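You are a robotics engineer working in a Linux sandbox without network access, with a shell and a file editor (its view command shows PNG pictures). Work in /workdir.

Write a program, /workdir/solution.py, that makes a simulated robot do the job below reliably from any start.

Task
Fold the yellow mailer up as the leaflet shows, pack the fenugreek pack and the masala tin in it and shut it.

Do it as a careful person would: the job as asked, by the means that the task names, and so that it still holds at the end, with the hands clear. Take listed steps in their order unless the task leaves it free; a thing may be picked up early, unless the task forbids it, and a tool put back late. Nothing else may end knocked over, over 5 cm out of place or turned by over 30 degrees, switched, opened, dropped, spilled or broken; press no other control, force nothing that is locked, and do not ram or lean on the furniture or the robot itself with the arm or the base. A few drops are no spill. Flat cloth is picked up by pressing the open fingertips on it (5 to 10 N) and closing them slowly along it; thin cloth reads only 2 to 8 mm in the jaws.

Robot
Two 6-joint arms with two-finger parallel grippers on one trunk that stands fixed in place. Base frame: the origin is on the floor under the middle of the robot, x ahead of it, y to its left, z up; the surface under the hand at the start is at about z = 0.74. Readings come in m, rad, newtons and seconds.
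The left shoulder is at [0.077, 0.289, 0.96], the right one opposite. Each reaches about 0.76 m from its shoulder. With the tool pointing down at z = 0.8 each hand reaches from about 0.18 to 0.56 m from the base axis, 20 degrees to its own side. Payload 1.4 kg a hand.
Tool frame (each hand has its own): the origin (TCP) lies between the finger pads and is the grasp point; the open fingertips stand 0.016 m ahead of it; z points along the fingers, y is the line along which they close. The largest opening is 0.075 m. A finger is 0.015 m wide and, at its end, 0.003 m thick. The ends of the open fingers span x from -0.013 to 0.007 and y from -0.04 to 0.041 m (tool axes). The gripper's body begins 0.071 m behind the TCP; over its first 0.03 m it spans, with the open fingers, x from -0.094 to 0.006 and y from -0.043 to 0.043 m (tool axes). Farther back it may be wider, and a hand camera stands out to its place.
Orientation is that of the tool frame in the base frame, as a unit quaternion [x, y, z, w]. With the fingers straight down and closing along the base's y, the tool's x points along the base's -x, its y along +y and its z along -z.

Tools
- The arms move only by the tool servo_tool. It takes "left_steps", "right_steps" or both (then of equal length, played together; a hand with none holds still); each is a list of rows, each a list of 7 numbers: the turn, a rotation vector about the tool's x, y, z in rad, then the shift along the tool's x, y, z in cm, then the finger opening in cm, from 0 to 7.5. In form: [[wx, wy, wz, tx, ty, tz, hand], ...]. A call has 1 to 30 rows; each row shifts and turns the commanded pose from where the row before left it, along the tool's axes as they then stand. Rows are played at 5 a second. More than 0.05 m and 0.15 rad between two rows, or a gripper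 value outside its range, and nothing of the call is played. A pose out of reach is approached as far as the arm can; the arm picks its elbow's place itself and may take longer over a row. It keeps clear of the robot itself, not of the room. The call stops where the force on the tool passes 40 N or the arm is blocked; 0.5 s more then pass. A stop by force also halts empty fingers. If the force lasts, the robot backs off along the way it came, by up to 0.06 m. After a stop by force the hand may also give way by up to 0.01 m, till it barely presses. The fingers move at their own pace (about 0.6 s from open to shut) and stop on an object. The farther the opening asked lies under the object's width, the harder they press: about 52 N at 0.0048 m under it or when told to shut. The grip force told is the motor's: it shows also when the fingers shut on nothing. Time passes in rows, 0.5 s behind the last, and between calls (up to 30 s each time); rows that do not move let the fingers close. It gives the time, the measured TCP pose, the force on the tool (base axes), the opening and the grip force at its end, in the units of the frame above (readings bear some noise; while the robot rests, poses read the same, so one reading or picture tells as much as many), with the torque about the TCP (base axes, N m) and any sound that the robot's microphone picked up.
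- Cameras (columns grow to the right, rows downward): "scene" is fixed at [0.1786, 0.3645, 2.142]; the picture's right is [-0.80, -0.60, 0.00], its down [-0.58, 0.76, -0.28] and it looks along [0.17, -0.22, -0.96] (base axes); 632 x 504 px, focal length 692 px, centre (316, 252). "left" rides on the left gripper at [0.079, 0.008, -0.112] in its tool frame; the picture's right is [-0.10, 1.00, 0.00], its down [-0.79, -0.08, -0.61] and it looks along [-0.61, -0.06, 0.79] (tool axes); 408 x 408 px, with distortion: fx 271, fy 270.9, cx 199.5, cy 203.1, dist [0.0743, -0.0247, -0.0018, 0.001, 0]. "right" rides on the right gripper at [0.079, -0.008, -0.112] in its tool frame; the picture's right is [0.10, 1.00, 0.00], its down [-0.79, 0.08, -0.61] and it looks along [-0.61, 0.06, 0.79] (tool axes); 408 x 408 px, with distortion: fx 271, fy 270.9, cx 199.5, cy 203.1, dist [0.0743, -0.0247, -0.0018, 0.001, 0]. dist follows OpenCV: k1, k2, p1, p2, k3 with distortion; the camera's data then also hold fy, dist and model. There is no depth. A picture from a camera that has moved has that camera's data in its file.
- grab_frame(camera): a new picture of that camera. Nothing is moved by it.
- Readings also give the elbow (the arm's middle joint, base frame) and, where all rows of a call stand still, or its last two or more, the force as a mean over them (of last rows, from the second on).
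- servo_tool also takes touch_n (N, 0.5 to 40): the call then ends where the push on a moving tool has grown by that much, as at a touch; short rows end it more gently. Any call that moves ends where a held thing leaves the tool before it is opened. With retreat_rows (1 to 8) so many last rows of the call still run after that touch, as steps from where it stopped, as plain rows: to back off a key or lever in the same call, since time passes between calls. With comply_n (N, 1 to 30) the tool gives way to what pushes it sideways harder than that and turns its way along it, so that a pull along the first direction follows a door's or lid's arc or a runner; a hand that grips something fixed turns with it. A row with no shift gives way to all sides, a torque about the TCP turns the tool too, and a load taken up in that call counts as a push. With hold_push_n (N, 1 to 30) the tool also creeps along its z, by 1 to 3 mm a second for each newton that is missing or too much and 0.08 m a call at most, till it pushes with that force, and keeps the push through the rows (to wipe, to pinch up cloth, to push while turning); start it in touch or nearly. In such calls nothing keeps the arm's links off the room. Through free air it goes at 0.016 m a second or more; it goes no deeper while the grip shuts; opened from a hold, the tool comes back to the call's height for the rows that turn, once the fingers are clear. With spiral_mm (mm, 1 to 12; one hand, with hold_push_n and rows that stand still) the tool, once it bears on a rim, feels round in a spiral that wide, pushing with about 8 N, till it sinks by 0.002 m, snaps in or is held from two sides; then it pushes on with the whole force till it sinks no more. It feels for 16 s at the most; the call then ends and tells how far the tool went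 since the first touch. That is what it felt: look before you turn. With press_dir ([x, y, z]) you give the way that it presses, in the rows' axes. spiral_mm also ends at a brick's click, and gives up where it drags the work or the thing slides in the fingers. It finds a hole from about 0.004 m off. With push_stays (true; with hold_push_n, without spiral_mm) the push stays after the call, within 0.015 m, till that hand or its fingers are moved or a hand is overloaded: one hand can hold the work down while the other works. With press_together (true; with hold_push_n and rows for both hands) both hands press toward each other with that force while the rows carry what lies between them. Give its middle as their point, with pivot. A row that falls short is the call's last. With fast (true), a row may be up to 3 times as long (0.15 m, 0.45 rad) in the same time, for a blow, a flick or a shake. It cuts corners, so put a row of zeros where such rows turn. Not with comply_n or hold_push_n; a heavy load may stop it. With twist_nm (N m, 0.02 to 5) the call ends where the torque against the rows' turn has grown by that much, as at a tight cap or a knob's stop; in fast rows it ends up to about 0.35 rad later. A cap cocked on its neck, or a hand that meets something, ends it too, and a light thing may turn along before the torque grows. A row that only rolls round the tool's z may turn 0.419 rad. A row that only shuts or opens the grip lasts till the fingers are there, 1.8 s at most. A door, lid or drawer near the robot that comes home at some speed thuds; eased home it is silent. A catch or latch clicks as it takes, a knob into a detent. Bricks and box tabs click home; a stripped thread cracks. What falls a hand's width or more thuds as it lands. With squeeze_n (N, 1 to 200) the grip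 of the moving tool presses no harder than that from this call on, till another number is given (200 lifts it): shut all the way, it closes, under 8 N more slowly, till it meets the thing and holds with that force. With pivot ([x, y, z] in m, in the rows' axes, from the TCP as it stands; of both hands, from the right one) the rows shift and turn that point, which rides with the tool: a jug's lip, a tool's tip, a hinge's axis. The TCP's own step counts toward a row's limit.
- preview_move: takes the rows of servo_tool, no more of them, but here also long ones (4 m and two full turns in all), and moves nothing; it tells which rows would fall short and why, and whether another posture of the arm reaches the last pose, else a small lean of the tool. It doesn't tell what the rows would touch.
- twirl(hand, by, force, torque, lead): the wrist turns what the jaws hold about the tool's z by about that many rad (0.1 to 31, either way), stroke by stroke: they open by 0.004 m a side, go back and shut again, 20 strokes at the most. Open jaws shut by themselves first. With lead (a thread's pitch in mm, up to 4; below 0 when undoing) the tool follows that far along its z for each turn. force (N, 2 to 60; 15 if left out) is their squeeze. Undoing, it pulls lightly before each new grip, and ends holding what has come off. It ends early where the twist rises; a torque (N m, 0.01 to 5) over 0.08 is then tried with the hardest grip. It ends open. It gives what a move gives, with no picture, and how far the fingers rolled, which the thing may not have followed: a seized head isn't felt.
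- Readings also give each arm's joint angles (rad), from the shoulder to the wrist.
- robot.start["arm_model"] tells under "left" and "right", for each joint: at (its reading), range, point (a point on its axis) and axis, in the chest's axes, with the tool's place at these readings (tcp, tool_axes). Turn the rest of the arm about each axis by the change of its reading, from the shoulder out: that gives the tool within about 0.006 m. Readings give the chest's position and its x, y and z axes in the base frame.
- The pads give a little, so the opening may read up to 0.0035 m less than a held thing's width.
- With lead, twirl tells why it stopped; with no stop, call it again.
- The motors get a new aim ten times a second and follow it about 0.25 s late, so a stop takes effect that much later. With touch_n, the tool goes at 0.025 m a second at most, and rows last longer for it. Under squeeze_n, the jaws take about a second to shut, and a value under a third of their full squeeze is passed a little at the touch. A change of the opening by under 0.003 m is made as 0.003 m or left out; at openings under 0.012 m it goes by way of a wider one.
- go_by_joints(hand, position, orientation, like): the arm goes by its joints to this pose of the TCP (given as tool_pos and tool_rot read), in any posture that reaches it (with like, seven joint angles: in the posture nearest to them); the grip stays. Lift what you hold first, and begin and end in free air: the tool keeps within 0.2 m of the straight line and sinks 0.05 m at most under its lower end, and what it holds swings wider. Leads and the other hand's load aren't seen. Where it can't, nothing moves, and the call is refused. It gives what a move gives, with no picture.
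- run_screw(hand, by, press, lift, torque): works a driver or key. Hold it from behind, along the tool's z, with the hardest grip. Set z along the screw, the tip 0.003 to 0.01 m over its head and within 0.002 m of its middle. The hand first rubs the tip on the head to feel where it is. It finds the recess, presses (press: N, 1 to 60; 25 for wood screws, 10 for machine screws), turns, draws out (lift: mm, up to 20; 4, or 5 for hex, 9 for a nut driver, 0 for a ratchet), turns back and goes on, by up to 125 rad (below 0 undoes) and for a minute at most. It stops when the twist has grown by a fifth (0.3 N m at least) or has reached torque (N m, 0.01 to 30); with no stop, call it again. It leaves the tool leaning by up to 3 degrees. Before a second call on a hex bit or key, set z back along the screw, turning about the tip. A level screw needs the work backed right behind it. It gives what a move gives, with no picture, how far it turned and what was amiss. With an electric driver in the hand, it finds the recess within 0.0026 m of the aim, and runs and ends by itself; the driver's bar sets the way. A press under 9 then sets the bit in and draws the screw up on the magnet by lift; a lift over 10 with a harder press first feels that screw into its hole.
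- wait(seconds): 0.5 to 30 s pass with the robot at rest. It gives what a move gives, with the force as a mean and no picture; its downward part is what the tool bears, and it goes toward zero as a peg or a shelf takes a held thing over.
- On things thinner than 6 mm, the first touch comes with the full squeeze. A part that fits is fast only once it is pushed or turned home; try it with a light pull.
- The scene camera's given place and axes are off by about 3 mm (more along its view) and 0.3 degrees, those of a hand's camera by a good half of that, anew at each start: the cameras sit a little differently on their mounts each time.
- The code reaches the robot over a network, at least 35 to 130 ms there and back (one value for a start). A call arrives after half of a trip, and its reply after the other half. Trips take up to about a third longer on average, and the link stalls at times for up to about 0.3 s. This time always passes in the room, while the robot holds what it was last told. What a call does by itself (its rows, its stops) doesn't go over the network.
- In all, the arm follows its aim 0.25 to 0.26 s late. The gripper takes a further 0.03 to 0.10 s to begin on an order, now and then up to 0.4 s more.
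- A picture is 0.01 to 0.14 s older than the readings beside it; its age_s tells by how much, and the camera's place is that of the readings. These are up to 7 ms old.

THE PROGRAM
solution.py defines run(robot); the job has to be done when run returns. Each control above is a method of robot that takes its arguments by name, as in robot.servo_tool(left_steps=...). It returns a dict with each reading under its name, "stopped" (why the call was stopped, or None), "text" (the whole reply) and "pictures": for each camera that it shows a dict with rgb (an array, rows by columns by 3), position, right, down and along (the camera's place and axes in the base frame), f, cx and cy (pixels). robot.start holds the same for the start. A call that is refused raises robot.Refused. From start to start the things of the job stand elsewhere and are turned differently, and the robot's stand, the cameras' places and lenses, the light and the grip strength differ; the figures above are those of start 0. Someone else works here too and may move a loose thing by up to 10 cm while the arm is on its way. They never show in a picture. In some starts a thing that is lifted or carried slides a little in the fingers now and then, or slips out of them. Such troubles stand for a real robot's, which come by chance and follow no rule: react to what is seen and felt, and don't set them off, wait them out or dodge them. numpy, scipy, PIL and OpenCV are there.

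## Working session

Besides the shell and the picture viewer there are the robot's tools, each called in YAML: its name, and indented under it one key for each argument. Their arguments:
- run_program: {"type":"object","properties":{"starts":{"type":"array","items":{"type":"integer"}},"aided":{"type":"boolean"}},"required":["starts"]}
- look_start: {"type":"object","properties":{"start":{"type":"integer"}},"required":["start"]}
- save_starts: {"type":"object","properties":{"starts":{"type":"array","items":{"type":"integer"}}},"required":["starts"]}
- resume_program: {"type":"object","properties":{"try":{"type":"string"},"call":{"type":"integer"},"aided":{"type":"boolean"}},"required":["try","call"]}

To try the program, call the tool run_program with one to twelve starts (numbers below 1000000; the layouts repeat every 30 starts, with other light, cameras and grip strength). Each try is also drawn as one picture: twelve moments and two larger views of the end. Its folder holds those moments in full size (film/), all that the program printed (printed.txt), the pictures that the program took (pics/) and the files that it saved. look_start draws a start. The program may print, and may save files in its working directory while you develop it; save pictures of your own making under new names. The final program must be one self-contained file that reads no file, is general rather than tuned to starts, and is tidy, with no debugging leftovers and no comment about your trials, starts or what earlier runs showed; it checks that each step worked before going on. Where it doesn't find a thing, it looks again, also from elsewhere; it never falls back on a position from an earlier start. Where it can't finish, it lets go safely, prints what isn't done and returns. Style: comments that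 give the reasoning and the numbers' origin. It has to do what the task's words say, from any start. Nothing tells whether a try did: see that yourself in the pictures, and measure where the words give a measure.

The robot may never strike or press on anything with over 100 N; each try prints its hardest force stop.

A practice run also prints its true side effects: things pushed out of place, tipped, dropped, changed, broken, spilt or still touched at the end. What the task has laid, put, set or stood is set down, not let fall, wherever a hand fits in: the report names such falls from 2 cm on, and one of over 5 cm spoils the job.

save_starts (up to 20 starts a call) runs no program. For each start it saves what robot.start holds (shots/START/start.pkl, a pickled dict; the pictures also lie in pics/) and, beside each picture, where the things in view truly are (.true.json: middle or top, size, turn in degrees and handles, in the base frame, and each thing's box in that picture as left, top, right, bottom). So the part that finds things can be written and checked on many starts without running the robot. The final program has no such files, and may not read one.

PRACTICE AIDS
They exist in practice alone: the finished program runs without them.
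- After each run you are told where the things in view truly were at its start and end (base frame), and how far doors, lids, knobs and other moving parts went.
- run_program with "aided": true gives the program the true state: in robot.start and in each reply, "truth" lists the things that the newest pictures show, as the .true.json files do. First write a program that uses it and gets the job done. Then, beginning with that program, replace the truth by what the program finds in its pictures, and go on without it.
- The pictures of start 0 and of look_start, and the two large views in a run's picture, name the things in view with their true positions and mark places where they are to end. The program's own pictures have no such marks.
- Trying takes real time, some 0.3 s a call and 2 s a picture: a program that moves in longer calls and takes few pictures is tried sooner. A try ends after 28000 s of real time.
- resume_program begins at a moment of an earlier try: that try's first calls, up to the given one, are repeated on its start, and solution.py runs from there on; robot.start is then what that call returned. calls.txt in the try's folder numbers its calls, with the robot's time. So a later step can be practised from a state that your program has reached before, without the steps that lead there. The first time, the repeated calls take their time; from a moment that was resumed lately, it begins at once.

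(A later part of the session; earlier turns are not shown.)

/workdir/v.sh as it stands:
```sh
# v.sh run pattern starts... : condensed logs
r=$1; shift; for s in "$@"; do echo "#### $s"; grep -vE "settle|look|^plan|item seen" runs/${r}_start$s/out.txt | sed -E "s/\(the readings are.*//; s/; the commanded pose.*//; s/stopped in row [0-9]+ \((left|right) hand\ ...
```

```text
truly, at the end (base frame, m): yellow mailer middle [0.414, 0.142, 0.741], turned -82.0 degrees; fenugreek pack middle [0.519, -0.301, 0.758], turned 84.0 degrees; yellow mailer inside top [0.418, 0.143, 0.743], turned -82.0 degrees; masala tin middle [0.612, -0.311, 0.758], turned 84.0 degrees; yellow mailer left lid wing middle [0.487, 0.269, 0.862], turned to 1.1 degrees (shut 90.0, open 0.0); yellow mailer left inner wall middle [0.392, 0.292, 0.791], turned to 69.4 degrees (shut 90.0, open 0.0); yellow mailer left front ear middle [0.36, 0.24, 0.776], turned to 80.2 degrees (shut 90.0, open 0.0); yellow mailer right front ear middle [0.389, 0.03, 0.776], turned to 75.0 degrees (shut 90.0, open 0.0); yellow mailer right inner wall middle [0.432, 0.016, 0.805], turned to 69.9 degrees (shut 90.0, open 0.0); yellow mailer front wall middle [0.348, 0.133, 0.772], turned to 80.9 degrees (shut 90.0, open 0.0); yellow mailer tuck flap middle [0.524, 0.158, 0.946], turned to -0.0 degrees (shut 90.0, open 0.0); yellow mailer left back ear middle [0.441, 0.254, 0.777], turned to 74.4 degrees (shut 90.0, open 0.0); yellow mailer left wall top middle [0.39, 0.306, 0.762], turned to 35.6 degrees (shut 90.0, open 0.0); yellow mailer lid middle [0.504, 0.155, 0.861], turned to 0.6 degrees (shut 90.0, open 0.0); yellow mailer left outer wall middle [0.395, 0.274, 0.75], turned to 16.3 degrees (shut 90.0, open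 0.0); yellow mailer right wall top middle [0.436, -0.009, 0.785], turned to 38.6 degrees (shut 90.0, open 0.0)
truly, parts that move: yellow mailer front wall turns from 90 (shut) to 0 (open) degrees: 0 at the start, 0 to 139 on the way, 80.9 at the end; yellow mailer left front ear turns from 90 (shut) to 0 (open) degrees: -0 at the start, -6.4 to 135.9 on the way, 80.2 at the end; yellow mailer left outer wall turns from 90 (shut) to 0 (open) degrees: 0 at the start, -1.7 to 90.4 on the way, 16.3 at the end; yellow mailer right front ear turns from 90 (shut) to 0 (open) degrees: -0 at the start, -6.4 to 138 on the way, 75 at the end; yellow mailer left wall top turns from 90 (shut) to 0 (open) degrees: 0 at the start, 0 to 70.7 on the way, 35.6 at the end; yellow mailer back wall turns from 90 (shut) to 0 (open) degrees: -0 at the start, -0 to 96.4 on the way, 75.8 at the end; yellow mailer right outer wall turns from 90 (shut) to 0 (open) degrees: 0 at the start, 0 to 90.7 on the way, 39.1 at the end; yellow mailer left inner wall turns from 90 (shut) to 0 (open) degrees: 0 at the start, 0 to 120.9 on the way, 69.4 at the end

start 4: the program ran to its end; ended at 1169 s after 514 calls; force stops 0; side effects: none; picture: runs/083_start4/film.png
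truly, at the start (base frame, m): yellow mailer middle [0.461, 0.095, 0.741], turned -77.0 degrees; fenugreek pack middle [0.5, -0.307, 0.758], turned -87.0 degrees; yellow mailer inside top [0.465, 0.096, 0.743], turned -77.0 degrees; masala tin middle [0.406, -0.312, 0.758], turned -87.0 degrees; yellow mailer left inner wall middle [0.417, 0.294, 0.741], turned to 0.0 degrees (shut 90.0, open 0.0); yellow mailer left wall top middle [0.424, 0.261, 0.741], turned to 0.0 degrees (shut 90.0, open 0.0); yellow mailer left front ear middle [0.344, 0.2, 0.741], turned to -0.0 degrees (shut 90.0, open 0.0); yellow mailer left outer wall middle [0.432, 0.227, 0.741], turned to 0.0 degrees (shut 90.0, open 0.0); bamboo board middle [0.453, -0.309, 0.744], turned -87.0 degrees; yellow mailer left back ear middle [0.523, 0.239, 0.741], turned to 0.0 degrees (shut 90.0, open 0.0); yellow mailer front wall middle [0.371, 0.075, 0.741], turned to 0.0 degrees (shut 90.0, open 0.0); yellow mailer left lid wing middle [0.617, 0.248, 0.741], turned to 0.0 degrees (shut 90.0, open 0.0)
truly, at the end (base frame, m): yellow mailer middle [0.376, 0.15, 0.741], turned -94.0 degrees; fenugreek pack middle [0.5, -0.307, 0.758], turned -87.0 degrees; yellow mailer inside top [0.38, 0.15, 0.743], turned -94.0 degrees; masala tin middle [0.406, -0.312, 0.758], turned -87.0 degrees; yellow mailer right lid wing middle [0.458, 0.029, 0.862], turned to 2.6 degrees (shut 90.0, open 0.0); yellow mailer left inner wall middle [0.386, 0.295, 0.806], turned to 58.2 degrees (shut 90.0, open 0.0); yellow mailer right inner wall middle [0.367, 0.019, 0.803], turned to 69.5 degrees (shut 90.0, open 0.0); yellow mailer right wall top middle [0.365, -0.005, 0.781], turned to 38.7 degrees (shut 90.0, open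 0.0); yellow mailer left lid wing middle [0.472, 0.259, 0.863], turned to 8.5 degrees (shut 90.0, open 0.0); yellow mailer left front ear middle [0.343, 0.248, 0.776], turned to 100.7 degrees (shut 90.0, open 0.0); yellow mailer left wall top middle [0.387, 0.309, 0.776], turned to 32.8 degrees (shut 90.0, open 0.0); yellow mailer right front ear middle [0.328, 0.045, 0.776], turned to 72.2 degrees (shut 90.0, open 0.0); yellow mailer right back ear middle [0.411, 0.044, 0.778], turned to 82.7 degrees (shut 90.0, open 0.0); yellow mailer right outer wall middle [0.367, 0.021, 0.76], turned to 35.1 degrees (shut 90.0, open 0.0); yellow mailer left outer wall middle [0.385, 0.281, 0.757], turned to 30.2 degrees (shut 90.0, open 0.0); yellow mailer left back ear middle [0.426, 0.251, 0.778], turned to 82.4 degrees (shut 90.0, open 0.0)
truly, parts that move: yellow mailer left inner wall turns from 90 (shut) to 0 (open) degrees: 0 at the start, 0 to 117.4 on the way, 58.2 at the end; yellow mailer left wall top turns from 90 (shut) to 0 (open) degrees: 0 at the start, 0 to 76.7 on the way, 32.8 at the end; yellow mailer left front ear turns from 90 (shut) to 0 (open) degrees: -0 at the start, -8.8 to 172 on the way, 100.7 at the end; yellow mailer left outer wall turns from 90 (shut) to 0 (open) degrees: 0 at the start, -1.4 to 90.4 on the way, 30.2 at the end; yellow mailer left back ear turns from 90 (shut) to 0 (open) degrees: 0 at the start, -5.1 to 139.7 on the way, 82.4 at the end; yellow mailer front wall turns from 90 (shut) to 0 (open) degrees: 0 at the start, 0 to 140.5 on the way, 80.4 at the end; yellow mailer left lid wing turns from 90 (shut) to 0 (open) degrees: 0 at the start, 0 to 23.1 on the way, 8.5 at the end; yellow mailer right inner wall turns from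 90 (shut) to 0 (open) degrees: 0 at the start, -0.1 to 118.9 on the way, 69.5 at the end

start 6: the program ran to its end; ended at 1136 s after 464 calls; force stops 1, the hardest at 40 N; side effects: none; picture: runs/083_start6/film.png
truly, at the start (base frame, m): yellow mailer middle [0.447, 0.14, 0.741], turned -123.0 degrees; fenugreek pack middle [0.542, -0.228, 0.758], turned -63.0 degrees; yellow mailer inside top [0.45, 0.138, 0.743], turned -123.0 degrees; masala tin middle [0.458, -0.271, 0.758], turned -63.0 degrees; yellow mailer left front ear middle [0.439, 0.296, 0.741], turned to -0.0 degrees (shut 90.0, open 0.0); yellow mailer left inner wall middle [0.558, 0.311, 0.741], turned to 0.0 degrees (shut 90.0, open 0.0); yellow mailer left wall top middle [0.539, 0.282, 0.741], turned to 0.0 degrees (shut 90.0, open 0.0); yellow mailer left outer wall middle [0.52, 0.253, 0.741], turned to 0.0 degrees (shut 90.0, open 0.0); yellow mailer front wall middle [0.369, 0.19, 0.741], turned to 0.0 degrees (shut 90.0, open 0.0); blue napkin middle [0.642, 0.668, 0.765], its own corners [[0.6, 0.676, 0.741], [0.638, 0.778, 0.741], [0.592, 0.687, 0.789], [0.707, 0.544, 0.743]], 21% lying open; bamboo board middle [0.5, -0.249, 0.744], turned -63.0 degrees; yellow t-shirt middle [0.633, -0.541, 0.772], its own corners (two of the hem, then the upper outer ends) [[0.554, -0.545, 0.741], [0.626, -0.537, 0.741], [0.682, -0.639, 0.741], [0.578, -0.464, 0.741]], the middle of its top edge [0.717, -0.564, 0.745], 21% lying open
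truly, at the end (base frame, m): yellow mailer middle [0.384, 0.184, 0.741], turned -103.0 degrees; fenugreek pack middle [0.542, -0.228, 0.758], turned -63.0 degrees; yellow mailer inside top [0.388, 0.184, 0.743], turned -103.0 degrees; masala tin middle [0.458, -0.271, 0.758], turned -63.0 degrees; yellow mailer right lid wing middle [0.423, 0.057, 0.865], turned to -0.7 degrees (shut 90.0, open 0.0); yellow mailer right inner wall middle [0.355, 0.059, 0.803], turned to 67.2 degrees (shut 90.0, open 0.0); yellow mailer right wall top middle [0.35, 0.034, 0.783], turned to 42.4 degrees (shut 90.0, open 0.0); yellow mailer tuck flap middle [0.444, 0.171, 0.952], turned to 0.3 degrees (shut 90.0, open 0.0); yellow mailer left wall top middle [0.407, 0.282, 0.806], turned to 70.2 degrees (shut 90.0, open 0.0); yellow mailer right front ear middle [0.323, 0.09, 0.774], turned to 77.6 degrees (shut 90.0, open 0.0); yellow mailer left front ear middle [0.37, 0.29, 0.774], turned to 89.6 degrees (shut 90.0, open 0.0); yellow mailer right outer wall middle [0.355, 0.059, 0.761], turned to 36.9 degrees (shut 90.0, open 0.0); yellow mailer left lid wing middle [0.474, 0.282, 0.865], turned to 0.9 degrees (shut 90.0, open 0.0); yellow mailer front wall middle [0.321, 0.199, 0.773], turned to 83.9 degrees (shut 90.0, open 0.0); yellow mailer right back ear middle [0.398, 0.072, 0.775], turned to 77.1 degrees (shut 90.0, open 0.0); yellow mailer left inner wall middle [0.406, 0.278, 0.776], turned to 108.8 degrees (shut 90.0, open 0.0)
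truly, parts that move: yellow mailer left front ear turns from 90 (shut) to 0 (open) degrees: -0 at the start, -7 to 137.6 on the way, 89.6 at the end; yellow mailer left inner wall turns from 90 (shut) to 0 (open) degrees: 0 at the start, 0 to 112.7 on the way, 108.8 at the end; yellow mailer left wall top turns from 90 (shut) to 0 (open) degrees: 0 at the start, 0 to 79.4 on the way, 70.2 at the end; yellow mailer left outer wall turns from 90 (shut) to 0 (open) degrees: 0 at the start, -4.6 to 90.4 on the way, 89.8 at the end; yellow mailer front wall turns from 90 (shut) to 0 (open) degrees: 0 at the start, 0 to 139.6 on the way, 83.9 at the end; yellow mailer right front ear turns from 90 (shut) to 0 (open) degrees: -0 at the start, -7 to 129.5 on the way, 77.6 at the end; yellow mailer right inner wall turns from 90 (shut) to 0 (open) degrees: 0 at the start, -0.9 to 116.4 on the way, 67.2 at the end; yellow mailer right lid wing turns from 90 (shut) to 0 (open) degrees: 0 at the start, -0.7 to 9.9 on the way, -0.7 at the end

start 7: the program ran to its end; ended at 1050 s after 485 calls; force stops 1, the hardest at 40 N; side effects: none; picture: runs/083_start7/film.png
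truly, at the start (base frame, m): yellow mailer middle [0.386, 0.103, 0.742], turned -111.0 degrees; fenugreek pack middle [0.363, -0.203, 0.758], turned 52.0 degrees; yellow mailer inside top [0.39, 0.102, 0.743], turned -111.0 degrees; masala tin middle [0.437, -0.261, 0.758], turned 52.0 degrees; bamboo board middle [0.4, -0.232, 0.744], turned 52.0 degrees; yellow mailer right inner wall middle [0.313, -0.088, 0.742], turned to 0.0 degrees (shut 90.0, open 0.0); yellow mailer right wall top middle [0.325, -0.056, 0.742], turned to 0.0 degrees (shut 90.0, open 0.0); yellow mailer front wall middle [0.299, 0.136, 0.742], turned to -0.0 degrees (shut 90.0, open 0.0); yellow mailer right back ear middle [0.426, -0.049, 0.742], turned to -0.0 degrees (shut 90.0, open 0.0); yellow mailer right outer wall middle [0.338, -0.023, 0.742], turned to -0.0 degrees (shut 90.0, open 0.0); yellow mailer right front ear middle [0.255, 0.017, 0.742], turned to -0.0 degrees (shut 90.0, open 0.0); yellow mailer right lid wing middle [0.518, -0.071, 0.742], turned to 0.0 degrees (shut 90.0, open 0.0); yellow mailer left front ear middle [0.345, 0.255, 0.742], turned to -0.0 degrees (shut 90.0, open 0.0); yellow mailer left outer wall middle [0.434, 0.229, 0.742], turned to -0.0 degrees (shut 90.0, open 0.0); yellow mailer back wall middle [0.473, 0.07, 0.742], turned to -0.0 degrees (shut 90.0, open 0.0); yellow mailer left wall top middle [0.446, 0.262, 0.742], turned to 0.0 degrees (shut 90.0, open 0.0)
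truly, at the end (base frame, m): yellow mailer middle [0.375, 0.202, 0.741], turned -106.0 degrees; fenugreek pack middle [0.366, -0.205, 0.758], turned 51.0 degrees; yellow mailer inside top [0.379, 0.2, 0.743], turned -106.0 degrees; masala tin middle [0.44, -0.264, 0.758], turned 51.0 degrees; yellow mailer right lid wing middle [0.422, 0.069, 0.864], turned to 5.4 degrees (shut 90.0, open 0.0); yellow mailer right inner wall middle [0.334, 0.054, 0.787], turned to 67.6 degrees (shut 90.0, open 0.0); yellow mailer left inner wall middle [0.406, 0.311, 0.808], turned to 68.4 degrees (shut 90.0, open 0.0); yellow mailer right front ear middle [0.311, 0.113, 0.775], turned to 85.5 degrees (shut 90.0, open 0.0); yellow mailer front wall middle [0.312, 0.219, 0.773], turned to 82.9 degrees (shut 90.0, open 0.0); yellow mailer left front ear middle [0.366, 0.312, 0.775], turned to 81.4 degrees (shut 90.0, open 0.0); yellow mailer right wall top middle [0.33, 0.041, 0.758], turned to 41.1 degrees (shut 90.0, open 0.0); yellow mailer left wall top middle [0.414, 0.339, 0.794], turned to 40.5 degrees (shut 90.0, open 0.0); yellow mailer right back ear middle [0.386, 0.092, 0.776], turned to 84.6 degrees (shut 90.0, open 0.0); yellow mailer tuck flap middle [0.468, 0.176, 0.949], turned to 0.1 degrees (shut 90.0, open 0.0); yellow mailer right outer wall middle [0.339, 0.072, 0.748], turned to 12.3 degrees (shut 90.0, open 0.0); yellow mailer left lid wing middle [0.486, 0.29, 0.864], turned to -0.0 degrees (shut 90.0, open 0.0)
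truly, parts that move: yellow mailer right inner wall turns from 90 (shut) to 0 (open) degrees: 0 at the start, -0.6 to 118.8 on the way, 67.6 at the end; yellow mailer right wall top turns from 90 (shut) to 0 (open) degrees: 0 at the start, -0.7 to 79.8 on the way, 41.1 at the end; yellow mailer front wall turns from 90 (shut) to 0 (open) degrees: -0 at the start, -0 to 139.3 on the way, 82.9 at the end; yellow mailer right back ear turns from 90 (shut) to 0 (open) degrees: -0 at the start, -4.3 to 142.8 on the way, 84.6 at the end; yellow mailer right outer wall turns from 90 (shut) to 0 (open) degrees: -0 at the start, -1.3 to 90.4 on the way, 12.3 at the end; yellow mailer right front ear turns from 90 (shut) to 0 (open) degrees: -0 at the start, -6.7 to 167.5 on the way, 85.5 at the end; yellow mailer right lid wing turns from 90 (shut) to 0 (open) degrees: 0 at the start, 0 to 16.2 on the way, 5.4 at the end; yellow mailer left front ear turns from 90 (shut) to 0 (open) degrees: -0 at the start, -9.2 to 136.5 on the way, 81.4 at the end

start 9: the program ran to its end; ended at 1332 s after 573 calls; force stops 2, the hardest at 40 N; side effects: none; picture: runs/083_start9/film.png
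truly, at the start (base frame, m): yellow mailer middle [0.345, 0.129, 0.741], turned -127.0 degrees; fenugreek pack middle [0.378, -0.214, 0.758], turned 109.0 degrees; yellow mailer inside top [0.348, 0.127, 0.743], turned -127.0 degrees; masala tin middle [0.467, -0.184, 0.758], turned 109.0 degrees; yellow mailer front wall middle [0.271, 0.185, 0.741], turned to 0.0 degrees (shut 90.0, open 0.0); yellow mailer right outer wall middle [0.264, 0.021, 0.741], turned to 0.0 degrees (shut 90.0, open 0.0); yellow mailer back wall middle [0.42, 0.073, 0.741], turned to -0.0 degrees (shut 90.0, open 0.0); yellow mailer right front ear middle [0.196, 0.082, 0.741], turned to -0.0 degrees (shut 90.0, open 0.0); yellow t-shirt middle [0.533, -0.491, 0.772], its own corners (two of the hem, then the upper outer ends) [[0.454, -0.495, 0.741], [0.526, -0.487, 0.741], [0.582, -0.589, 0.741], [0.478, -0.414, 0.741]], the middle of its top edge [0.617, -0.514, 0.745], 21% lying open; yellow mailer right wall top middle [0.244, -0.007, 0.741], turned to 0.0 degrees (shut 90.0, open 0.0); yellow mailer right back ear middle [0.343, -0.028, 0.741], turned to 0.0 degrees (shut 90.0, open 0.0); yellow mailer left outer wall middle [0.426, 0.237, 0.741], turned to 0.0 degrees (shut 90.0, open 0.0); yellow mailer right inner wall middle [0.223, -0.035, 0.741], turned to 0.0 degrees (shut 90.0, open 0.0); yellow mailer left front ear middle [0.348, 0.286, 0.741], turned to -0.0 degrees (shut 90.0, open 0.0); yellow mailer left back ear middle [0.495, 0.176, 0.741], turned to 0.0 degrees (shut 90.0, open 0.0); yellow mailer left wall top middle [0.447, 0.265, 0.741], turned to 0.0 degrees (shut 90.0, open 0.0)
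truly, at the end (base frame, m): yellow mailer middle [0.395, 0.192, 0.741], turned -125.0 degrees; fenugreek pack middle [0.395, 0.191, 0.752], turned 50.0 degrees; yellow mailer inside top [0.398, 0.189, 0.743], turned -125.0 degrees; masala tin middle [0.392, 0.203, 0.77], turned 54.0 degrees; yellow mailer tuck flap middle [0.353, 0.221, 0.837], turned to 103.3 degrees (shut 90.0, open 0.0); bamboo board middle [0.423, -0.199, 0.744], turned 109.0 degrees; yellow mailer left lid wing middle [0.445, 0.27, 0.814], turned to 89.3 degrees (shut 90.0, open 0.0); yellow mailer lid middle [0.402, 0.187, 0.834], turned to 59.0 degrees (shut 90.0, open 0.0); yellow mailer front wall middle [0.344, 0.228, 0.773], turned to 88.8 degrees (shut 90.0, open 0.0); yellow mailer left wall top middle [0.453, 0.274, 0.805], turned to 82.6 degrees (shut 90.0, open 0.0); yellow mailer right wall top middle [0.337, 0.11, 0.805], turned to 77.1 degrees (shut 90.0, open 0.0); yellow mailer left front ear middle [0.424, 0.294, 0.772], turned to 89.5 degrees (shut 90.0, open 0.0); yellow mailer right lid wing middle [0.338, 0.118, 0.814], turned to 88.3 degrees (shut 90.0, open 0.0); yellow mailer right outer wall middle [0.335, 0.107, 0.773], turned to 89.7 degrees (shut 90.0, open 0.0); yellow mailer right inner wall middle [0.34, 0.113, 0.775], turned to 102.1 degrees (shut 90.0, open 0.0); yellow mailer left inner wall middle [0.451, 0.271, 0.774], turned to 96.7 degrees (shut 90.0, open 0.0)
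truly, parts that move: yellow mailer front wall turns from 90 (shut) to 0 (open) degrees: 0 at the start, 0 to 139.5 on the way, 88.8 at the end; yellow mailer right outer wall turns from 90 (shut) to 0 (open) degrees: 0 at the start, 0 to 90.7 on the way, 89.7 at the end; yellow mailer back wall turns from 90 (shut) to 0 (open) degrees: -0 at the start, -0 to 119.3 on the way, 91.2 at the end; yellow mailer right front ear turns from 90 (shut) to 0 (open) degrees: -0 at the start, -6.8 to 137.9 on the way, 89.6 at the end; yellow mailer right wall top turns from 90 (shut) to 0 (open) degrees: 0 at the start, -0.1 to 82.5 on the way, 77.1 at the end; yellow mailer right back ear turns from 90 (shut) to 0 (open) degrees: 0 at the start, -0.9 to 140 on the way, 89.5 at the end; yellow mailer left outer wall turns from 90 (shut) to 0 (open) degrees: 0 at the start, -9.1 to 90.4 on the way, 89.6 at the end; yellow mailer right inner wall turns from 90 (shut) to 0 (open) degrees: 0 at the start, 0 to 115.1 on the way, 102.1 at the end

start 12: the program ran to its end; ended at 1161 s after 511 calls; force stops 3, the hardest at 42 N; side effects: none; picture: runs/083_start12/film.png
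truly, at the start (base frame, m): yellow mailer middle [0.466, 0.091, 0.741], turned -75.0 degrees; fenugreek pack middle [0.631, -0.26, 0.758], turned -79.0 degrees; yellow mailer inside top [0.469, 0.092, 0.743], turned -75.0 degrees; masala tin middle [0.539, -0.278, 0.758], turned -79.0 degrees; yellow mailer left inner wall middle [0.413, 0.288, 0.741], turned to 0.0 degrees (shut 90.0, open 0.0); yellow mailer left wall top middle [0.422, 0.255, 0.741], turned to 0.0 degrees (shut 90.0, open 0.0); yellow mailer left front ear middle [0.344, 0.19, 0.741], turned to -0.0 degrees (shut 90.0, open 0.0); yellow mailer left outer wall middle [0.431, 0.221, 0.741], turned to 0.0 degrees (shut 90.0, open 0.0); yellow mailer left back ear middle [0.521, 0.237, 0.741], turned to 0.0 degrees (shut 90.0, open 0.0); yellow t-shirt middle [0.683, -0.541, 0.772], its own corners (two of the hem, then the upper outer ends) [[0.604, -0.545, 0.741], [0.676, -0.537, 0.741], [0.732, -0.639, 0.741], [0.628, -0.464, 0.741]], the middle of its top edge [0.767, -0.564, 0.745], 21% lying open; yellow mailer front wall middle [0.376, 0.067, 0.741], turned to 0.0 degrees (shut 90.0, open 0.0); yellow mailer left lid wing middle [0.615, 0.25, 0.741], turned to 0.0 degrees (shut 90.0, open 0.0)
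truly, at the end (base frame, m): yellow mailer middle [0.391, 0.242, 0.741], turned -106.0 degrees; fenugreek pack middle [0.631, -0.26, 0.758], turned -79.0 degrees; yellow mailer inside top [0.395, 0.241, 0.743], turned -106.0 degrees; masala tin middle [0.539, -0.278, 0.758], turned -79.0 degrees; yellow mailer left inner wall middle [0.422, 0.351, 0.808], turned to 69.8 degrees (shut 90.0, open 0.0); yellow mailer right inner wall middle [0.356, 0.114, 0.817], turned to 54.8 degrees (shut 90.0, open 0.0); yellow mailer left wall top middle [0.429, 0.379, 0.794], turned to 39.1 degrees (shut 90.0, open 0.0); yellow mailer left lid wing middle [0.501, 0.331, 0.864], turned to 0.0 degrees (shut 90.0, open 0.0); yellow mailer left front ear middle [0.382, 0.352, 0.775], turned to 80.8 degrees (shut 90.0, open 0.0); yellow mailer right wall top middle [0.351, 0.098, 0.789], turned to 26.5 degrees (shut 90.0, open 0.0); yellow mailer right front ear middle [0.327, 0.155, 0.775], turned to 89.3 degrees (shut 90.0, open 0.0); yellow mailer left outer wall middle [0.424, 0.36, 0.766], turned to 51.3 degrees (shut 90.0, open 0.0); yellow mailer tuck flap middle [0.484, 0.216, 0.949], turned to 0.1 degrees (shut 90.0, open 0.0); yellow mailer left back ear middle [0.457, 0.33, 0.776], turned to 82.8 degrees (shut 90.0, open 0.0); yellow mailer right lid wing middle [0.44, 0.108, 0.864], turned to -0.0 degrees (shut 90.0, open 0.0); yellow mailer front wall middle [0.328, 0.259, 0.772], turned to 82.2 degrees (shut 90.0, open 0.0)
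truly, parts that move: yellow mailer left inner wall turns from 90 (shut) to 0 (open) degrees: 0 at the start, 0 to 119.7 on the way, 69.8 at the end; yellow mailer left wall top turns from 90 (shut) to 0 (open) degrees: 0 at the start, 0 to 74.2 on the way, 39.1 at the end; yellow mailer left front ear turns from 90 (shut) to 0 (open) degrees: -0 at the start, -4.2 to 134 on the way, 80.8 at the end; yellow mailer left outer wall turns from 90 (shut) to 0 (open) degrees: 0 at the start, -0.1 to 90.4 on the way, 51.3 at the end; yellow mailer left back ear turns from 90 (shut) to 0 (open) degrees: 0 at the start, -4.6 to 140.7 on the way, 82.8 at the end; yellow mailer front wall turns from 90 (shut) to 0 (open) degrees: 0 at the start, 0 to 137.6 on the way, 82.2 at the end; yellow mailer left lid wing turns from 90 (shut) to 0 (open) degrees: 0 at the start, -0.2 to 0.1 on the way, 0 at the end; yellow mailer right inner wall turns from 90 (shut) to 0 (open) degrees: 0 at the start, 0 to 111.9 on the way, 54.8 at the end

start 14: the program ran to its end; ended at 154 s after 73 calls; force stops 0; side effects: none; picture: runs/083_start14/film.png
truly, at the start (base frame, m): yellow mailer middle [0.416, 0.345, 0.741], turned -95.0 degrees; fenugreek pack middle [0.427, 0.004, 0.758], turned 14.0 degrees; yellow mailer inside top [0.419, 0.344, 0.743], turned -95.0 degrees; masala tin middle [0.45, -0.087, 0.758], turned 14.0 degrees; yellow mailer front wall middle [0.323, 0.353, 0.741], turned to 0.0 degrees (shut 90.0, open 0.0); yellow mailer left front ear middle [0.336, 0.48, 0.741], turned to -0.0 degrees (shut 90.0, open 0.0); yellow mailer right front ear middle [0.312, 0.226, 0.741], turned to -0.0 degrees (shut 90.0, open 0.0); yellow mailer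 left outer wall middle [0.428, 0.479, 0.741], turned to 0.0 degrees (shut 90.0, open 0.0); yellow mailer right outer wall middle [0.403, 0.21, 0.741], turned to 0.0 degrees (shut 90.0, open 0.0); yellow mailer back wall middle [0.508, 0.336, 0.741], turned to -0.0 degrees (shut 90.0, open 0.0); yellow mailer left wall top middle [0.431, 0.514, 0.741], turned to 0.0 degrees (shut 90.0, open 0.0); yellow mailer right wall top middle [0.4, 0.175, 0.741], turned to 0.0 degrees (shut 90.0, open 0.0); yellow mailer left back ear middle [0.519, 0.463, 0.741], turned to 0.0 degrees (shut 90.0, open 0.0); yellow mailer right back ear middle [0.495, 0.209, 0.741], turned to 0.0 degrees (shut 90.0, open 0.0); yellow mailer left inner wall middle [0.435, 0.548, 0.741], turned to 0.0 degrees (shut 90.0, open 0.0); yellow mailer right inner wall middle [0.396, 0.141, 0.741], turned to 0.0 degrees (shut 90.0, open 0.0)
truly, at the end (base frame, m): yellow mailer middle [0.415, 0.346, 0.742], turned -98.0 degrees; fenugreek pack middle [0.427, 0.004, 0.758], turned 14.0 degrees; yellow mailer inside top [0.419, 0.345, 0.743], turned -98.0 degrees; masala tin middle [0.45, -0.087, 0.758], turned 14.0 degrees; yellow mailer right lid wing middle [0.56, 0.211, 0.814], turned to 11.4 degrees (shut 90.0, open 0.0); yellow mailer right back ear middle [0.484, 0.208, 0.758], turned to -0.0 degrees (shut 90.0, open 0.0); yellow mailer left front ear middle [0.34, 0.484, 0.742], turned to 0.7 degrees (shut 90.0, open 0.0); yellow mailer front wall middle [0.323, 0.358, 0.742], turned to 0.0 degrees (shut 90.0, open 0.0); yellow mailer right inner wall middle [0.388, 0.144, 0.742], turned to -0.0 degrees (shut 90.0, open 0.0); yellow mailer right wall top middle [0.392, 0.178, 0.742], turned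 to -0.0 degrees (shut 90.0, open 0.0); yellow mailer right outer wall middle [0.397, 0.212, 0.742], turned to 0.1 degrees (shut 90.0, open 0.0); bamboo board middle [0.439, -0.042, 0.744], turned 14.0 degrees; yellow mailer left outer wall middle [0.432, 0.48, 0.742], turned to 0.3 degrees (shut 90.0, open 0.0); yellow mailer lid middle [0.577, 0.325, 0.81], turned to 0.0 degrees (shut 90.0, open 0.0); yellow mailer left wall top middle [0.437, 0.514, 0.742], turned to 0.6 degrees (shut 90.0, open 0.0); yellow mailer tuck flap middle [0.649, 0.315, 0.859], turned to -0.0 degrees (shut 90.0, open 0.0)
truly, parts that move: yellow mailer front wall turns from 90 (shut) to 0 (open) degrees: 0 at the start, 0 to 0 on the way, 0 at the end; yellow mailer left front ear turns from 90 (shut) to 0 (open) degrees: -0 at the start, -0 to 0.7 on the way, 0.7 at the end; yellow mailer right front ear turns from 90 (shut) to 0 (open) degrees: -0 at the start, -0 to 0.1 on the way, 0.1 at the end; yellow mailer left outer wall turns from 90 (shut) to 0 (open) degrees: 0 at the start, -0.5 to 0.3 on the way, 0.3 at the end; yellow mailer right outer wall turns from 90 (shut) to 0 (open) degrees: 0 at the start, 0 to 0.1 on the way, 0.1 at the end; yellow mailer back wall turns from 90 (shut) to 0 (open) degrees: -0 at the start, -0 to 80.4 on the way, 33.9 at the end; yellow mailer left wall top turns from 90 (shut) to 0 (open) degrees: 0 at the start, 0 to 0.6 on the way, 0.6 at the end; yellow mailer right wall top turns from 90 (shut) to 0 (open) degrees: 0 at the start, 0 to 0 on the way, -0 at the end

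start 17: the program ran to its end; ended at 971 s after 450 calls; force stops 0; side effects: none; picture: runs/083_start17/film.png
truly, at the start (base frame, m): yellow mailer middle [0.486, 0.209, 0.741], turned -23.0 degrees; fenugreek pack middle [0.411, -0.149, 0.758], turned 84.0 degrees; yellow mailer inside top [0.488, 0.213, 0.743], turned -23.0 degrees; masala tin middle [0.504, -0.159, 0.758], turned 84.0 degrees; yellow mailer left front ear middle [0.333, 0.175, 0.741], turned to -0.0 degrees (shut 90.0, open 0.0); yellow mailer left wall top middle [0.33, 0.276, 0.741], turned to 0.0 degrees (shut 90.0, open 0.0); yellow mailer left outer wall middle [0.362, 0.262, 0.741], turned to -0.0 degrees (shut 90.0, open 0.0); yellow mailer left inner wall middle [0.299, 0.289, 0.741], turned to 0.0 degrees (shut 90.0, open 0.0); yellow mailer front wall middle [0.45, 0.124, 0.741], turned to 0.0 degrees (shut 90.0, open 0.0); yellow mailer left back ear middle [0.405, 0.343, 0.741], turned to 0.0 degrees (shut 90.0, open 0.0); yellow mailer back wall middle [0.523, 0.295, 0.741], turned to -0.0 degrees (shut 90.0, open 0.0); yellow mailer right front ear middle [0.567, 0.075, 0.741], turned to -0.0 degrees (shut 90.0, open 0.0); bamboo board middle [0.457, -0.154, 0.744], turned 84.0 degrees; yellow mailer left lid wing middle [0.453, 0.425, 0.741], turned to 0.0 degrees (shut 90.0, open 0.0); yellow mailer right outer wall middle [0.61, 0.156, 0.741], turned to 0.0 degrees (shut 90.0, open 0.0); yellow mailer lid middle [0.559, 0.379, 0.741], turned to 0.0 degrees (shut 90.0, open 0.0)
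truly, at the end (base frame, m): yellow mailer middle [0.381, 0.192, 0.741], turned -88.0 degrees; fenugreek pack middle [0.41, -0.151, 0.758], turned 84.0 degrees; yellow mailer inside top [0.385, 0.192, 0.743], turned -88.0 degrees; masala tin middle [0.503, -0.161, 0.758], turned 84.0 degrees; yellow mailer left inner wall middle [0.374, 0.363, 0.816], turned to 1.3 degrees (shut 90.0, open 0.0); yellow mailer left wall top middle [0.375, 0.34, 0.79], turned to 1.3 degrees (shut 90.0, open 0.0); yellow mailer left front ear middle [0.339, 0.292, 0.775], turned to 86.5 degrees (shut 90.0, open 0.0); yellow mailer right front ear middle [0.346, 0.08, 0.775], turned to 69.0 degrees (shut 90.0, open 0.0); yellow mailer front wall middle [0.316, 0.189, 0.773], turned to 82.9 degrees (shut 90.0, open 0.0); yellow mailer left outer wall middle [0.376, 0.317, 0.765], turned to 46.8 degrees (shut 90.0, open 0.0); yellow mailer left lid wing middle [0.479, 0.311, 0.858], turned to -1.0 degrees (shut 90.0, open 0.0); yellow mailer left back ear middle [0.422, 0.298, 0.779], turned to 80.1 degrees (shut 90.0, open 0.0); yellow mailer right lid wing middle [0.488, 0.081, 0.859], turned to 1.3 degrees (shut 90.0, open 0.0); yellow mailer right back ear middle [0.431, 0.089, 0.779], turned to 80.6 degrees (shut 90.0, open 0.0); yellow mailer right outer wall middle [0.386, 0.057, 0.743], turned to 2.2 degrees (shut 90.0, open 0.0); yellow mailer right inner wall middle [0.389, -0.007, 0.763], turned to -0.3 degrees (shut 90.0, open 0.0)
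truly, parts that move: yellow mailer left front ear turns from 90 (shut) to 0 (open) degrees: -0 at the start, -8.6 to 146 on the way, 86.5 at the end; yellow mailer left wall top turns from 90 (shut) to 0 (open) degrees: 0 at the start, 0 to 6.9 on the way, 1.3 at the end; yellow mailer left outer wall turns from 90 (shut) to 0 (open) degrees: -0 at the start, -0.1 to 88 on the way, 46.8 at the end; yellow mailer left inner wall turns from 90 (shut) to 0 (open) degrees: 0 at the start, -0.1 to 6.1 on the way, 1.3 at the end; yellow mailer front wall turns from 90 (shut) to 0 (open) degrees: 0 at the start, 0 to 140.4 on the way, 82.9 at the end; yellow mailer left back ear turns from 90 (shut) to 0 (open) degrees: 0 at the start, -11 to 135.8 on the way, 80.1 at the end; yellow mailer back wall turns from 90 (shut) to 0 (open) degrees: -0 at the start, -0 to 101.7 on the way, 70.7 at the end; yellow mailer right front ear turns from 90 (shut) to 0 (open) degrees: -0 at the start, -8.6 to 125 on the way, 69 at the end
```

```bash
cd /workdir; ls -ld --time-style=full-iso runs/082_start0 runs/083_start*/out.txt runs/082_start0/out.txt | awk '{print $7,$9}' | cut -c1-8,19-; G='settle' H=70 W=130 sh v.sh 082 0; awk '/flap not bent 0/,0' runs/083_start9/out.txt | grep -v settle | cut -c1-130
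```

```text
08:10:25 runs/082_start0
08:09:50 runs/082_start0/out.txt
08:35:04 runs/083_start1/out.txt
08:38:16 runs/083_start12/out.txt
08:13:59 runs/083_start14/out.txt
08:30:42 runs/083_start17/out.txt
08:40:09 runs/083_start2/out.txt
08:33:57 runs/083_start3/out.txt
08:36:41 runs/083_start4/out.txt
08:36:38 runs/083_start6/out.txt
08:35:47 runs/083_start7/out.txt
08:41:35 runs/083_start9/out.txt
#### 0
-- flap not bent 0
drag [ 376.  205. -106.] [ 480.  280. -105.]
659 l -63 -67 38 F -1 0 1 w44 FW=89 RFE=90 LFE=90 ROW=90 LOW=90 BW=89 RWT=88 LWT=93 RIW=92 RBE=90 LIW=86 LBE=90 LLW=85 L=12 RLW=83
660 l -64 -65 38 F 0 -1 4 w3 B(-0 -2 1)
661 l -163 13 40 F 3 -3 0 w3 B(-100 74 1)
662 l -67 -59 87 F 1 1 -2 w27 B(0 -5 0)
667 == t=1611 [ 475.  281. -105.] B(0 -5 0)
670 l -18 -65 47 F -0 -0 4 w44 
671 l -22 -64 45 F 1 1 16 w3 B(-1 -0 2) tilt2 FW=91 LWT=95
674 r 63 32 216 F 5 -3 0 w43 tilt3
675 r 62 31 216 F 4 -4 -0 w2 tilt2 L=9
676 r 63 4 170 F 1 -4 2 w2 FW=88 L=17 TF=90
678 r 63 8 193 F -1 -0 -0 w2 TF=52
679 r 107 -7 184 F -3 1 -1 w26 
680 l -47 -63 81 F -0 -0 -1 w26 B(0 3 -2)
685 == t=1662 [ 477.  281. -105.] B(0 3 -2)
-- flap not folded 0
688 l 1 13 207 F -1 -0 1 w43 
693 l -2 11 195 F -1 -1 3 w53 TF=60
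694 l -0 11 177 F -1 -1 4 w56 L=18 TF=82
695 l 1 19 168 F -2 -1 4 w53 B(2 13 0) L=21 TF=89
696 l -0 28 162 F 1 -5 2 w44 B(0 33 -1) L=25
697 l 1 30 157 F -1 -2 5 w38 B(2 40 -1) L=28
698 l -1 36 156 F 1 -7 4 w28 B(1 48 0) L=31 RLW=85
699 l -2 44 158 F -1 1 6 w20 B(1 51 0) BW=91 TF=95
700 l -2 64 159 F 1 -4 5 w12 B(-1 68 0) TF=103
701 l -4 28 130 F -1 3 4 w0 B(-0 70 0) LLW=88 L=54 RLW=88 TF=60
702 l 6 -33 73 F 0 0 1 w0 B(-0 70 0) LLW=85 L=29 RLW=85 TF=59
704 l -3 12 120 F 1 -3 0 w0 B(-0 70 0)
705 l -3 -7 194 F 1 -0 -2 w70 B(-0 71 0) L=23 TF=53
709 == t=1723 [ 546.  263. -105.] B(-0 71 0)
-- flap not folded 1
712 l -3 -7 198 F -2 0 2 w43 
714 l -1 -5 185 F 0 -1 2 w51 L=26 TF=58
715 l 1 -1 170 F -1 -1 3 w55 B(1 5 1) L=29 TF=75
716 l 1 5 163 F -0 -1 3 w52 B(1 15 1) L=31 TF=80
717 l -1 13 156 F 1 -5 2 w46 B(0 23 0) TF=90
718 l 0 17 153 F -1 -1 5 w37 B(0 29 1) TF=94
719 l -2 26 153 F 1 -7 4 w28 B(-1 36 0) TF=98
720 l -2 25 139 F -2 2 2 w20 B(0 60 0) LLW=88 L=49 RLW=88 TF=75
721 l -3 39 143 F 1 -4 -0 w9 B(-1 74 -2) L=48 TF=64
722 l -5 15 122 F -1 -0 2 w0 B(-1 76 -2) L=53
723 l 4 -37 65 F 0 1 2 w0 B(-1 77 -2) LLW=85 L=29 RLW=85 TF=59
726 l -4 3 113 F 2 -4 1 w0 B(-1 77 -2)
727 l -3 -18 190 F 1 3 1 w70 B(-1 77 -2) L=25 TF=56
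732 == t=1804 [ 621.  244. -107.] B(-1 77 -2)
TROUBLE flap not folded
-- flap not bent 0
drag [374. 146. -96.] [ 460.  200. -125.]
485 l -136 43 38 F 1 -4 1 w2 B(-60 74 -30) tilt1 FW=89
491 == t=1148 [ 454.  198. -126.] B(5 -4 -1)
plan 0.91 right room 7 [-51 -66 80 h-1 l-15,-3] [65 69 214 h-2 l60,1]
495 l -42 -65 34 F -0 1 14 w2 tilt1 LIW=97
500 r 68 32 180 F 5 -0 3 w2 BW=89 L=7 TF=87
502 r 68 46 198 F 3 -0 0 w2 L=2 TF=54
503 r 104 18 210 F -3 -1 -1 w26 TF=51
504 l -55 -62 83 F -0 1 -1 w26 B(-0 2 -1) LWT=83
510 == t=1203 [ 455.  198. -127.] B(-0 2 -1)
-- flap not folded 0
drag [ 455.  198. -127.] [ 380.  200. -125.]
514 l -45 -67 37 F -0 -1 1 w44 
515 l -46 -66 37 F -0 -1 3 w2 B(-1 -2 0) RWT=78
516 l -1 -129 38 F -0 3 -2 w2 B(44 -63 2) RIW=102
517 l -53 -60 86 F 0 0 -2 w27 B(0 -2 -0)
521 == t=1222 [ 378.  201. -125.] B(0 -2 -0)
plan 1.39 left room 22 [0 54 217 h180 l-0,-2]
524 l 0 54 214 F 0 4 2 w43 
529 l 0 46 202 F -0 1 4 w51 TF=63
530 l -2 41 185 F 1 4 4 w56 L=4 TF=84
531 l 0 44 175 F -0 2 5 w53 L=3 TF=100
532 l 1 48 168 F 1 -3 4 w47 tilt1 TF=111
533 l -1 54 161 F -0 3 4 w37 tilt3 TF=126
534 !! ['stopped in row 4 (left hand): the held thing left the tool; the commanded pose is now the measured one']
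534 l -1 57 158 F -0 1 2 w27 B(-2 2 -0) tilt1 L=1 TF=137
535 l -2 65 151 F 1 3 2 w18 B(-2 7 -1) TF=158
536 !! ['stopped in row 4 (left hand): the held thing left the tool; the commanded pose is now the measured one']
536 l -2 74 150 F 0 -0 1 w10 B(-3 14 -0) TF=170
537 l -2 67 147 F 1 1 10 w6 B(-3 15 -0) L=4 TF=172
538 l 1 -5 108 F 2 -3 9 w6 B(-1 8 -1) BW=91 RLW=88 L=54
540 l -1 39 138 F -0 -2 2 w6 B(-3 20 -0) RLW=85 L=26
541 l 0 18 205 F 1 -0 -1 w70 B(-2 23 -0) TF=104
545 == t=1286 [ 398.  190. -125.] B(-2 23 -0)
-- shut 0
plan 1.80 left room 16 [0 1 154 h179 l10,4]
548 l 3 -0 152 F 1 -0 1 w47 
553 l 2 -14 138 F 0 3 0 w39 RLW=87 L=36
554 l 3 -27 123 F 1 2 2 w31 B(0 -2 -0) L=48 TF=112
555 l 3 -34 111 F 1 3 2 w30 B(0 -2 -0) L=56 TF=113
556 l 4 -39 100 F 0 2 2 w29 B(1 -3 -0) RLW=88 L=63
557 l 4 -41 90 F 1 -3 3 w26 B(1 -3 -0) L=69 TF=123
558 l 4 -43 85 F 1 -2 3 w27 B(1 -3 -0) L=73
559 l 5 -47 77 F 0 -2 1 w33 B(1 -3 -0) L=79 TF=103
560 l 5 -49 71 F -0 -2 0 w39 B(0 -4 -0) L=84
561 l 5 -50 66 F -1 -3 2 w39 B(0 -4 -0) L=88
562 l 5 -51 61 F 0 -2 2 w42 B(0 -4 -0) L=92
563 l 6 -52 59 F -1 2 9 w42 B(0 -4 -0)
564 l 8 -52 58 F -0 1 13 w42 B(0 -4 -0)
565 l 7 -53 57 F 0 -0 20 w42 B(0 -4 -0)
567 l 1 -50 81 F 0 0 -2 w42 B(0 -4 -0) L=79
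568 l 0 -54 175 F -1 0 -2 w42 B(0 -4 -0) L=59
573 == t=1332 [ 395.  192. -125.] B(0 -4 -0)
```

```bash
cd /workdir; for s in 1 3 9; do echo "#### $s"; awk '/right wall not locked 0/{p=1} /left wall not locked 0/{exit} p' runs/083_start$s/out.txt | grep -v -E "settle|look" | sed -E "s/\(the readings are.*//; s/; the commanded pose.*//; s/stopped in row [0-9]+ \((left|right) hand\): //" | cut -c1-120; done
```

```text
#### 1
-- right wall not locked 0
plan -0.16 right room 7 [-101 -72 78 h178 l-30,-3] [190 -28 62 h-113 l37,-31]
334 l -89 -67 57 F -6 -4 23 w43 FW=92 RFE=88 LFE=118
335 l -83 -57 56 F -1 -5 25 w2 B(2 3 -0) LFE=171
nudge ('flap', (78, 265)) [78 155 182 h-60 l63,-10]
338 r 77 151 181 F 3 -7 -0 w0 
339 r 82 55 192 F -1 6 -0 w0 LOW=45 BW=92 LBE=88
341 r 122 140 189 F -1 7 0 w0 BW=80 LBE=78
344 r 112 -26 96 F 4 -2 1 w25 ROW=90 RWT=5 RIW=4 RBE=90
345 r 114 -25 88 F 5 -2 2 w42 RFE=90 RWT=8 RIW=7
346 r 111 -26 83 F 5 -3 3 w56 RWT=18 RIW=13
347 r 100 -27 75 F 5 -2 3 w58 RWT=38 RBE=92
348 r 96 -27 69 F 3 -2 4 w59 RWT=53 RBE=94
349 r 95 -25 69 F 2 -2 4 w52 RWT=60
350 r 93 -25 68 F 2 -3 4 w45 RWT=66
351 r 93 -26 64 F 2 -3 5 w42 ROW=88 RWT=73 RIW=17
352 r 92 -26 64 F 3 -3 6 w37 RWT=76 RBE=92
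353 r 93 -25 65 F 4 -5 11 w37 
354 r 92 -23 68 F 5 -9 17 w34 RIW=19
355 r 93 -23 69 F 4 -11 27 w36 
356 !! ['the arm was blocked
357 !! ['the force on the tool passed its limit at 40 N 
357 r 99 -17 49 F -0 1 0 w36 B(7 2 -1) RWT=58 RIW=85 RBE=89
TROUBLE the right arm was stopped: the arm was blocked
358 r 88 -36 87 F 0 -0 -2 w56 B(7 2 -1) FW=91 RFE=88 ROW=52 RWT=43 RIW=54 RBE=83
359 l -91 -28 137 F 1 -1 -1 w22 B(16 22 -2) FW=79 RFE=82 LFE=103
desync 41.748954391252695
365 == t=811 [431. 134. -88.] B(16 22 -2) BW=75
#### 3
-- right wall not locked 0
drag [364. 158. -95.] [420. 200. -85.]
252 l 41 -72 35 F -0 0 1 w44 
253 l 40 -70 35 F 1 -1 4 w2 
254 l 5 -9 36 F -1 -3 -0 w2 B(-46 52 10) BW=65
255 l 48 -68 86 F -1 -0 -1 w26 
259 == t=632 [420. 199. -85.] 
plan -0.16 right room 7 [-101 -70 78 h178 l-30,-3] [190 -28 62 h-113 l37,-31]
262 l -84 -58 58 F -4 -2 16 w44 B(7 7 -0) FW=92 LFE=95 RFE=88
263 l -80 -59 44 F 1 -1 14 w2 B(4 10 -0) FW=84 LFE=80 LOW=42 RFE=82
nudge ('flap', (78, 265)) [78 164 177 h-83 l65,-20]
266 r 75 162 182 F 3 -7 -0 w0 
267 r 79 59 191 F -1 5 -2 w0 tilt1 LOW=41 BW=90 LBE=86 L=3
269 r 122 140 173 F -2 6 -1 w0 BW=80 LBE=80 L=1
272 r 110 -27 98 F 3 -3 1 w25 RFE=90 ROW=90 RWT=4 RBE=90 RIW=4
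273 r 111 -27 91 F 4 -3 1 w41 RWT=8 RIW=7
274 r 110 -25 83 F 5 -4 2 w56 RFE=92 RWT=15 RIW=12
275 r 101 -25 77 F 5 -3 2 w59 RFE=94 RWT=33 RBE=92
276 r 96 -24 72 F 3 -2 3 w59 RWT=47
277 r 94 -25 69 F 3 -2 4 w52 RFE=90 RWT=53 RBE=94
278 r 92 -25 69 F 3 -3 4 w45 RWT=60
279 r 94 -25 65 F 2 -3 4 w42 ROW=88 RWT=70 RBE=92 RIW=14
280 r 94 -25 64 F 3 -3 5 w37 RFE=89 ROW=85 RWT=75 RBE=89 RIW=16
281 r 92 -23 58 F 3 -3 6 w37 ROW=89 RWT=67 RBE=95 RIW=38
282 r 95 -22 44 F 2 -3 3 w34 RWT=63 RBE=89 RIW=77
283 r 95 -20 36 F 3 -4 3 w34 RWT=61 RIW=90
284 r 98 -14 27 F 3 -5 2 w37 RWT=60 RIW=100
285 r 102 -8 29 F -4 3 3 w15 B(-2 2 1) RIW=120
286 r 98 -8 27 F -5 1 3 w9 B(-1 2 1)
287 r 100 -13 13 F -1 1 11 w10 B(-1 2 1) BW=82 RWT=61
288 r 100 -16 1 F 1 -0 12 w9 B(-1 2 1) RIW=118
289 r 98 -44 77 F -4 3 0 w29 RFE=85 ROW=60 RWT=39 RBE=83 RIW=71
290 l -109 -61 85 F 1 -1 -2 w25 B(-7 -3 -1) FW=78 LFE=74 RFE=82 ROW=52 RBE=81 RIW=73
295 == t=704 [426. 203. -87.] B(-7 -3 -2) BW=79 RIW=70
-- right wall not locked 1
drag [426. 203. -87.] [440. 160. -85.]
299 l 25 -75 35 F 1 -0 2 w44 
300 l 25 -71 35 F -1 -4 -0 w2 B(-0 -3 0) FW=81 LFE=76
301 l 71 -57 37 F -2 -3 0 w2 B(42 10 2)
302 l 33 -73 84 F 0 -1 -2 w26 B(-2 -2 -0)
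306 == t=730 [438. 162. -85.] B(-2 -2 -0)
plan 0.06 right room 7 [-86 -74 77 h178 l-30,-3] [115 -28 72 h-113 l37,-31]
309 l -71 -77 39 F -1 1 1 w45 
310 l -73 -68 38 F 2 -4 11 w3 B(1 -5 -0) FW=88 LFE=83 RFE=85 BW=77
nudge ('flap', (78, 265)) [78 120 196 h-74 l72,-10]
313 r 76 115 196 F 3 -6 0 w0 
314 r 80 54 192 F -1 5 -1 w0 tilt1 BW=91 LBE=87 L=3
316 r 122 104 198 F -1 7 -1 w0 BW=80 LBE=80 L=1
319 r 58 -16 89 F 2 -5 10 w65 RFE=88 ROW=75 LBE=82 RBE=129 RIW=73
320 r 56 -15 91 F -1 -2 5 w70 
321 r 58 -16 89 F -2 -3 8 w70 ROW=74 RBE=126
322 r 65 -15 85 F -3 -5 12 w64 ROW=69 LBE=80 RBE=116
323 !! ['the arm was blocked
324 r 66 -12 87 F -0 -2 2 w57 ROW=66 RBE=110 RIW=74
TROUBLE the right arm was stopped: the arm was blocked
325 r 89 -39 111 F -2 1 -0 w75 RFE=86 ROW=52 RBE=82 RIW=70
326 l -93 -56 80 F -0 -0 -2 w23 FW=83 LFE=80 RFE=82
331 == t=787 [432. 161. -85.] 
#### 9
-- right wall not locked 0
drag [411. 195. -95.] [440. 160. -85.]
295 l 44 -69 43 F 0 1 2 w44 
296 l 43 -68 42 F 1 -1 4 w3 B(1 2 -1)
297 l 86 -26 43 F -4 -2 1 w3 B(30 35 10) L=4
298 l 50 -67 91 F -2 0 -2 w26 B(-2 3 -0)
302 == t=739 [443. 162. -85.] B(-2 3 -0)
plan 0.26 right room 8 [-86 -70 78 h178 l-30,-3] [189 -28 63 h-113 l37,-31]
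305 l -68 -72 43 F -1 1 2 w44 
306 l -72 -70 39 F 0 -2 11 w3 B(-0 -2 -0) FW=86
nudge ('flap', (78, 265)) [78 147 186 h-74 l72,-10]
309 r 77 145 191 F 3 -8 -0 w0 
310 r 80 47 192 F -1 5 -2 w0 tilt1 BW=91 LOW=44 LBE=87 L=7
312 r 126 132 184 F -2 8 -2 w0 BW=81 LBE=83
315 r 111 -27 97 F 3 -3 2 w25 ROW=90 RFE=90 RWT=5 RBE=90 RIW=4
316 r 114 -24 90 F 3 -4 1 w41 RWT=8 RIW=7
317 r 109 -24 85 F 4 -3 2 w56 RWT=16 RIW=13
318 r 100 -24 79 F 4 -4 4 w59 RWT=32
319 r 94 -24 72 F 3 -3 3 w59 RWT=47 RBE=92
320 r 94 -24 70 F 1 -3 5 w52 RWT=53
321 r 103 -25 61 F 2 -3 5 w46 ROW=78 RFE=88 RWT=82 RBE=87
322 r 99 -25 62 F 2 -2 4 w41 ROW=80 RBE=90
323 r 96 -25 62 F 3 -3 6 w38 ROW=82 RBE=94
324 r 89 -24 60 F 3 -3 6 w36 ROW=90 RFE=90 RWT=80 RBE=109
325 r 91 -22 59 F 3 -4 8 w34 RWT=67 RIW=37
326 r 94 -21 56 F 2 -7 14 w36 RFE=96 RWT=50 RBE=104 RIW=67
327 r 105 -20 6 F 1 -5 5 w36 BW=83 RFE=89 RWT=80 RBE=89 RIW=88
328 r 103 -13 15 F -2 3 -0 w16 B(-3 3 2) tilt1 RWT=67 RIW=113
329 r 101 -13 13 F -4 2 -1 w9 B(-2 2 1) tilt1 RWT=65 RIW=115
330 r 103 -17 5 F -0 1 11 w9 B(-2 2 1) RWT=68 RIW=112
331 r 103 -18 4 F -2 1 12 w9 B(-2 2 1) RWT=71 RIW=109
332 r 93 -42 82 F -4 2 -0 w29 B(-2 2 1)
333 l -89 -61 87 F 1 -0 -1 w26 B(-4 -1 2) FW=83
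338 == t=809 [440. 166. -83.] B(-4 -1 2) L=5
```

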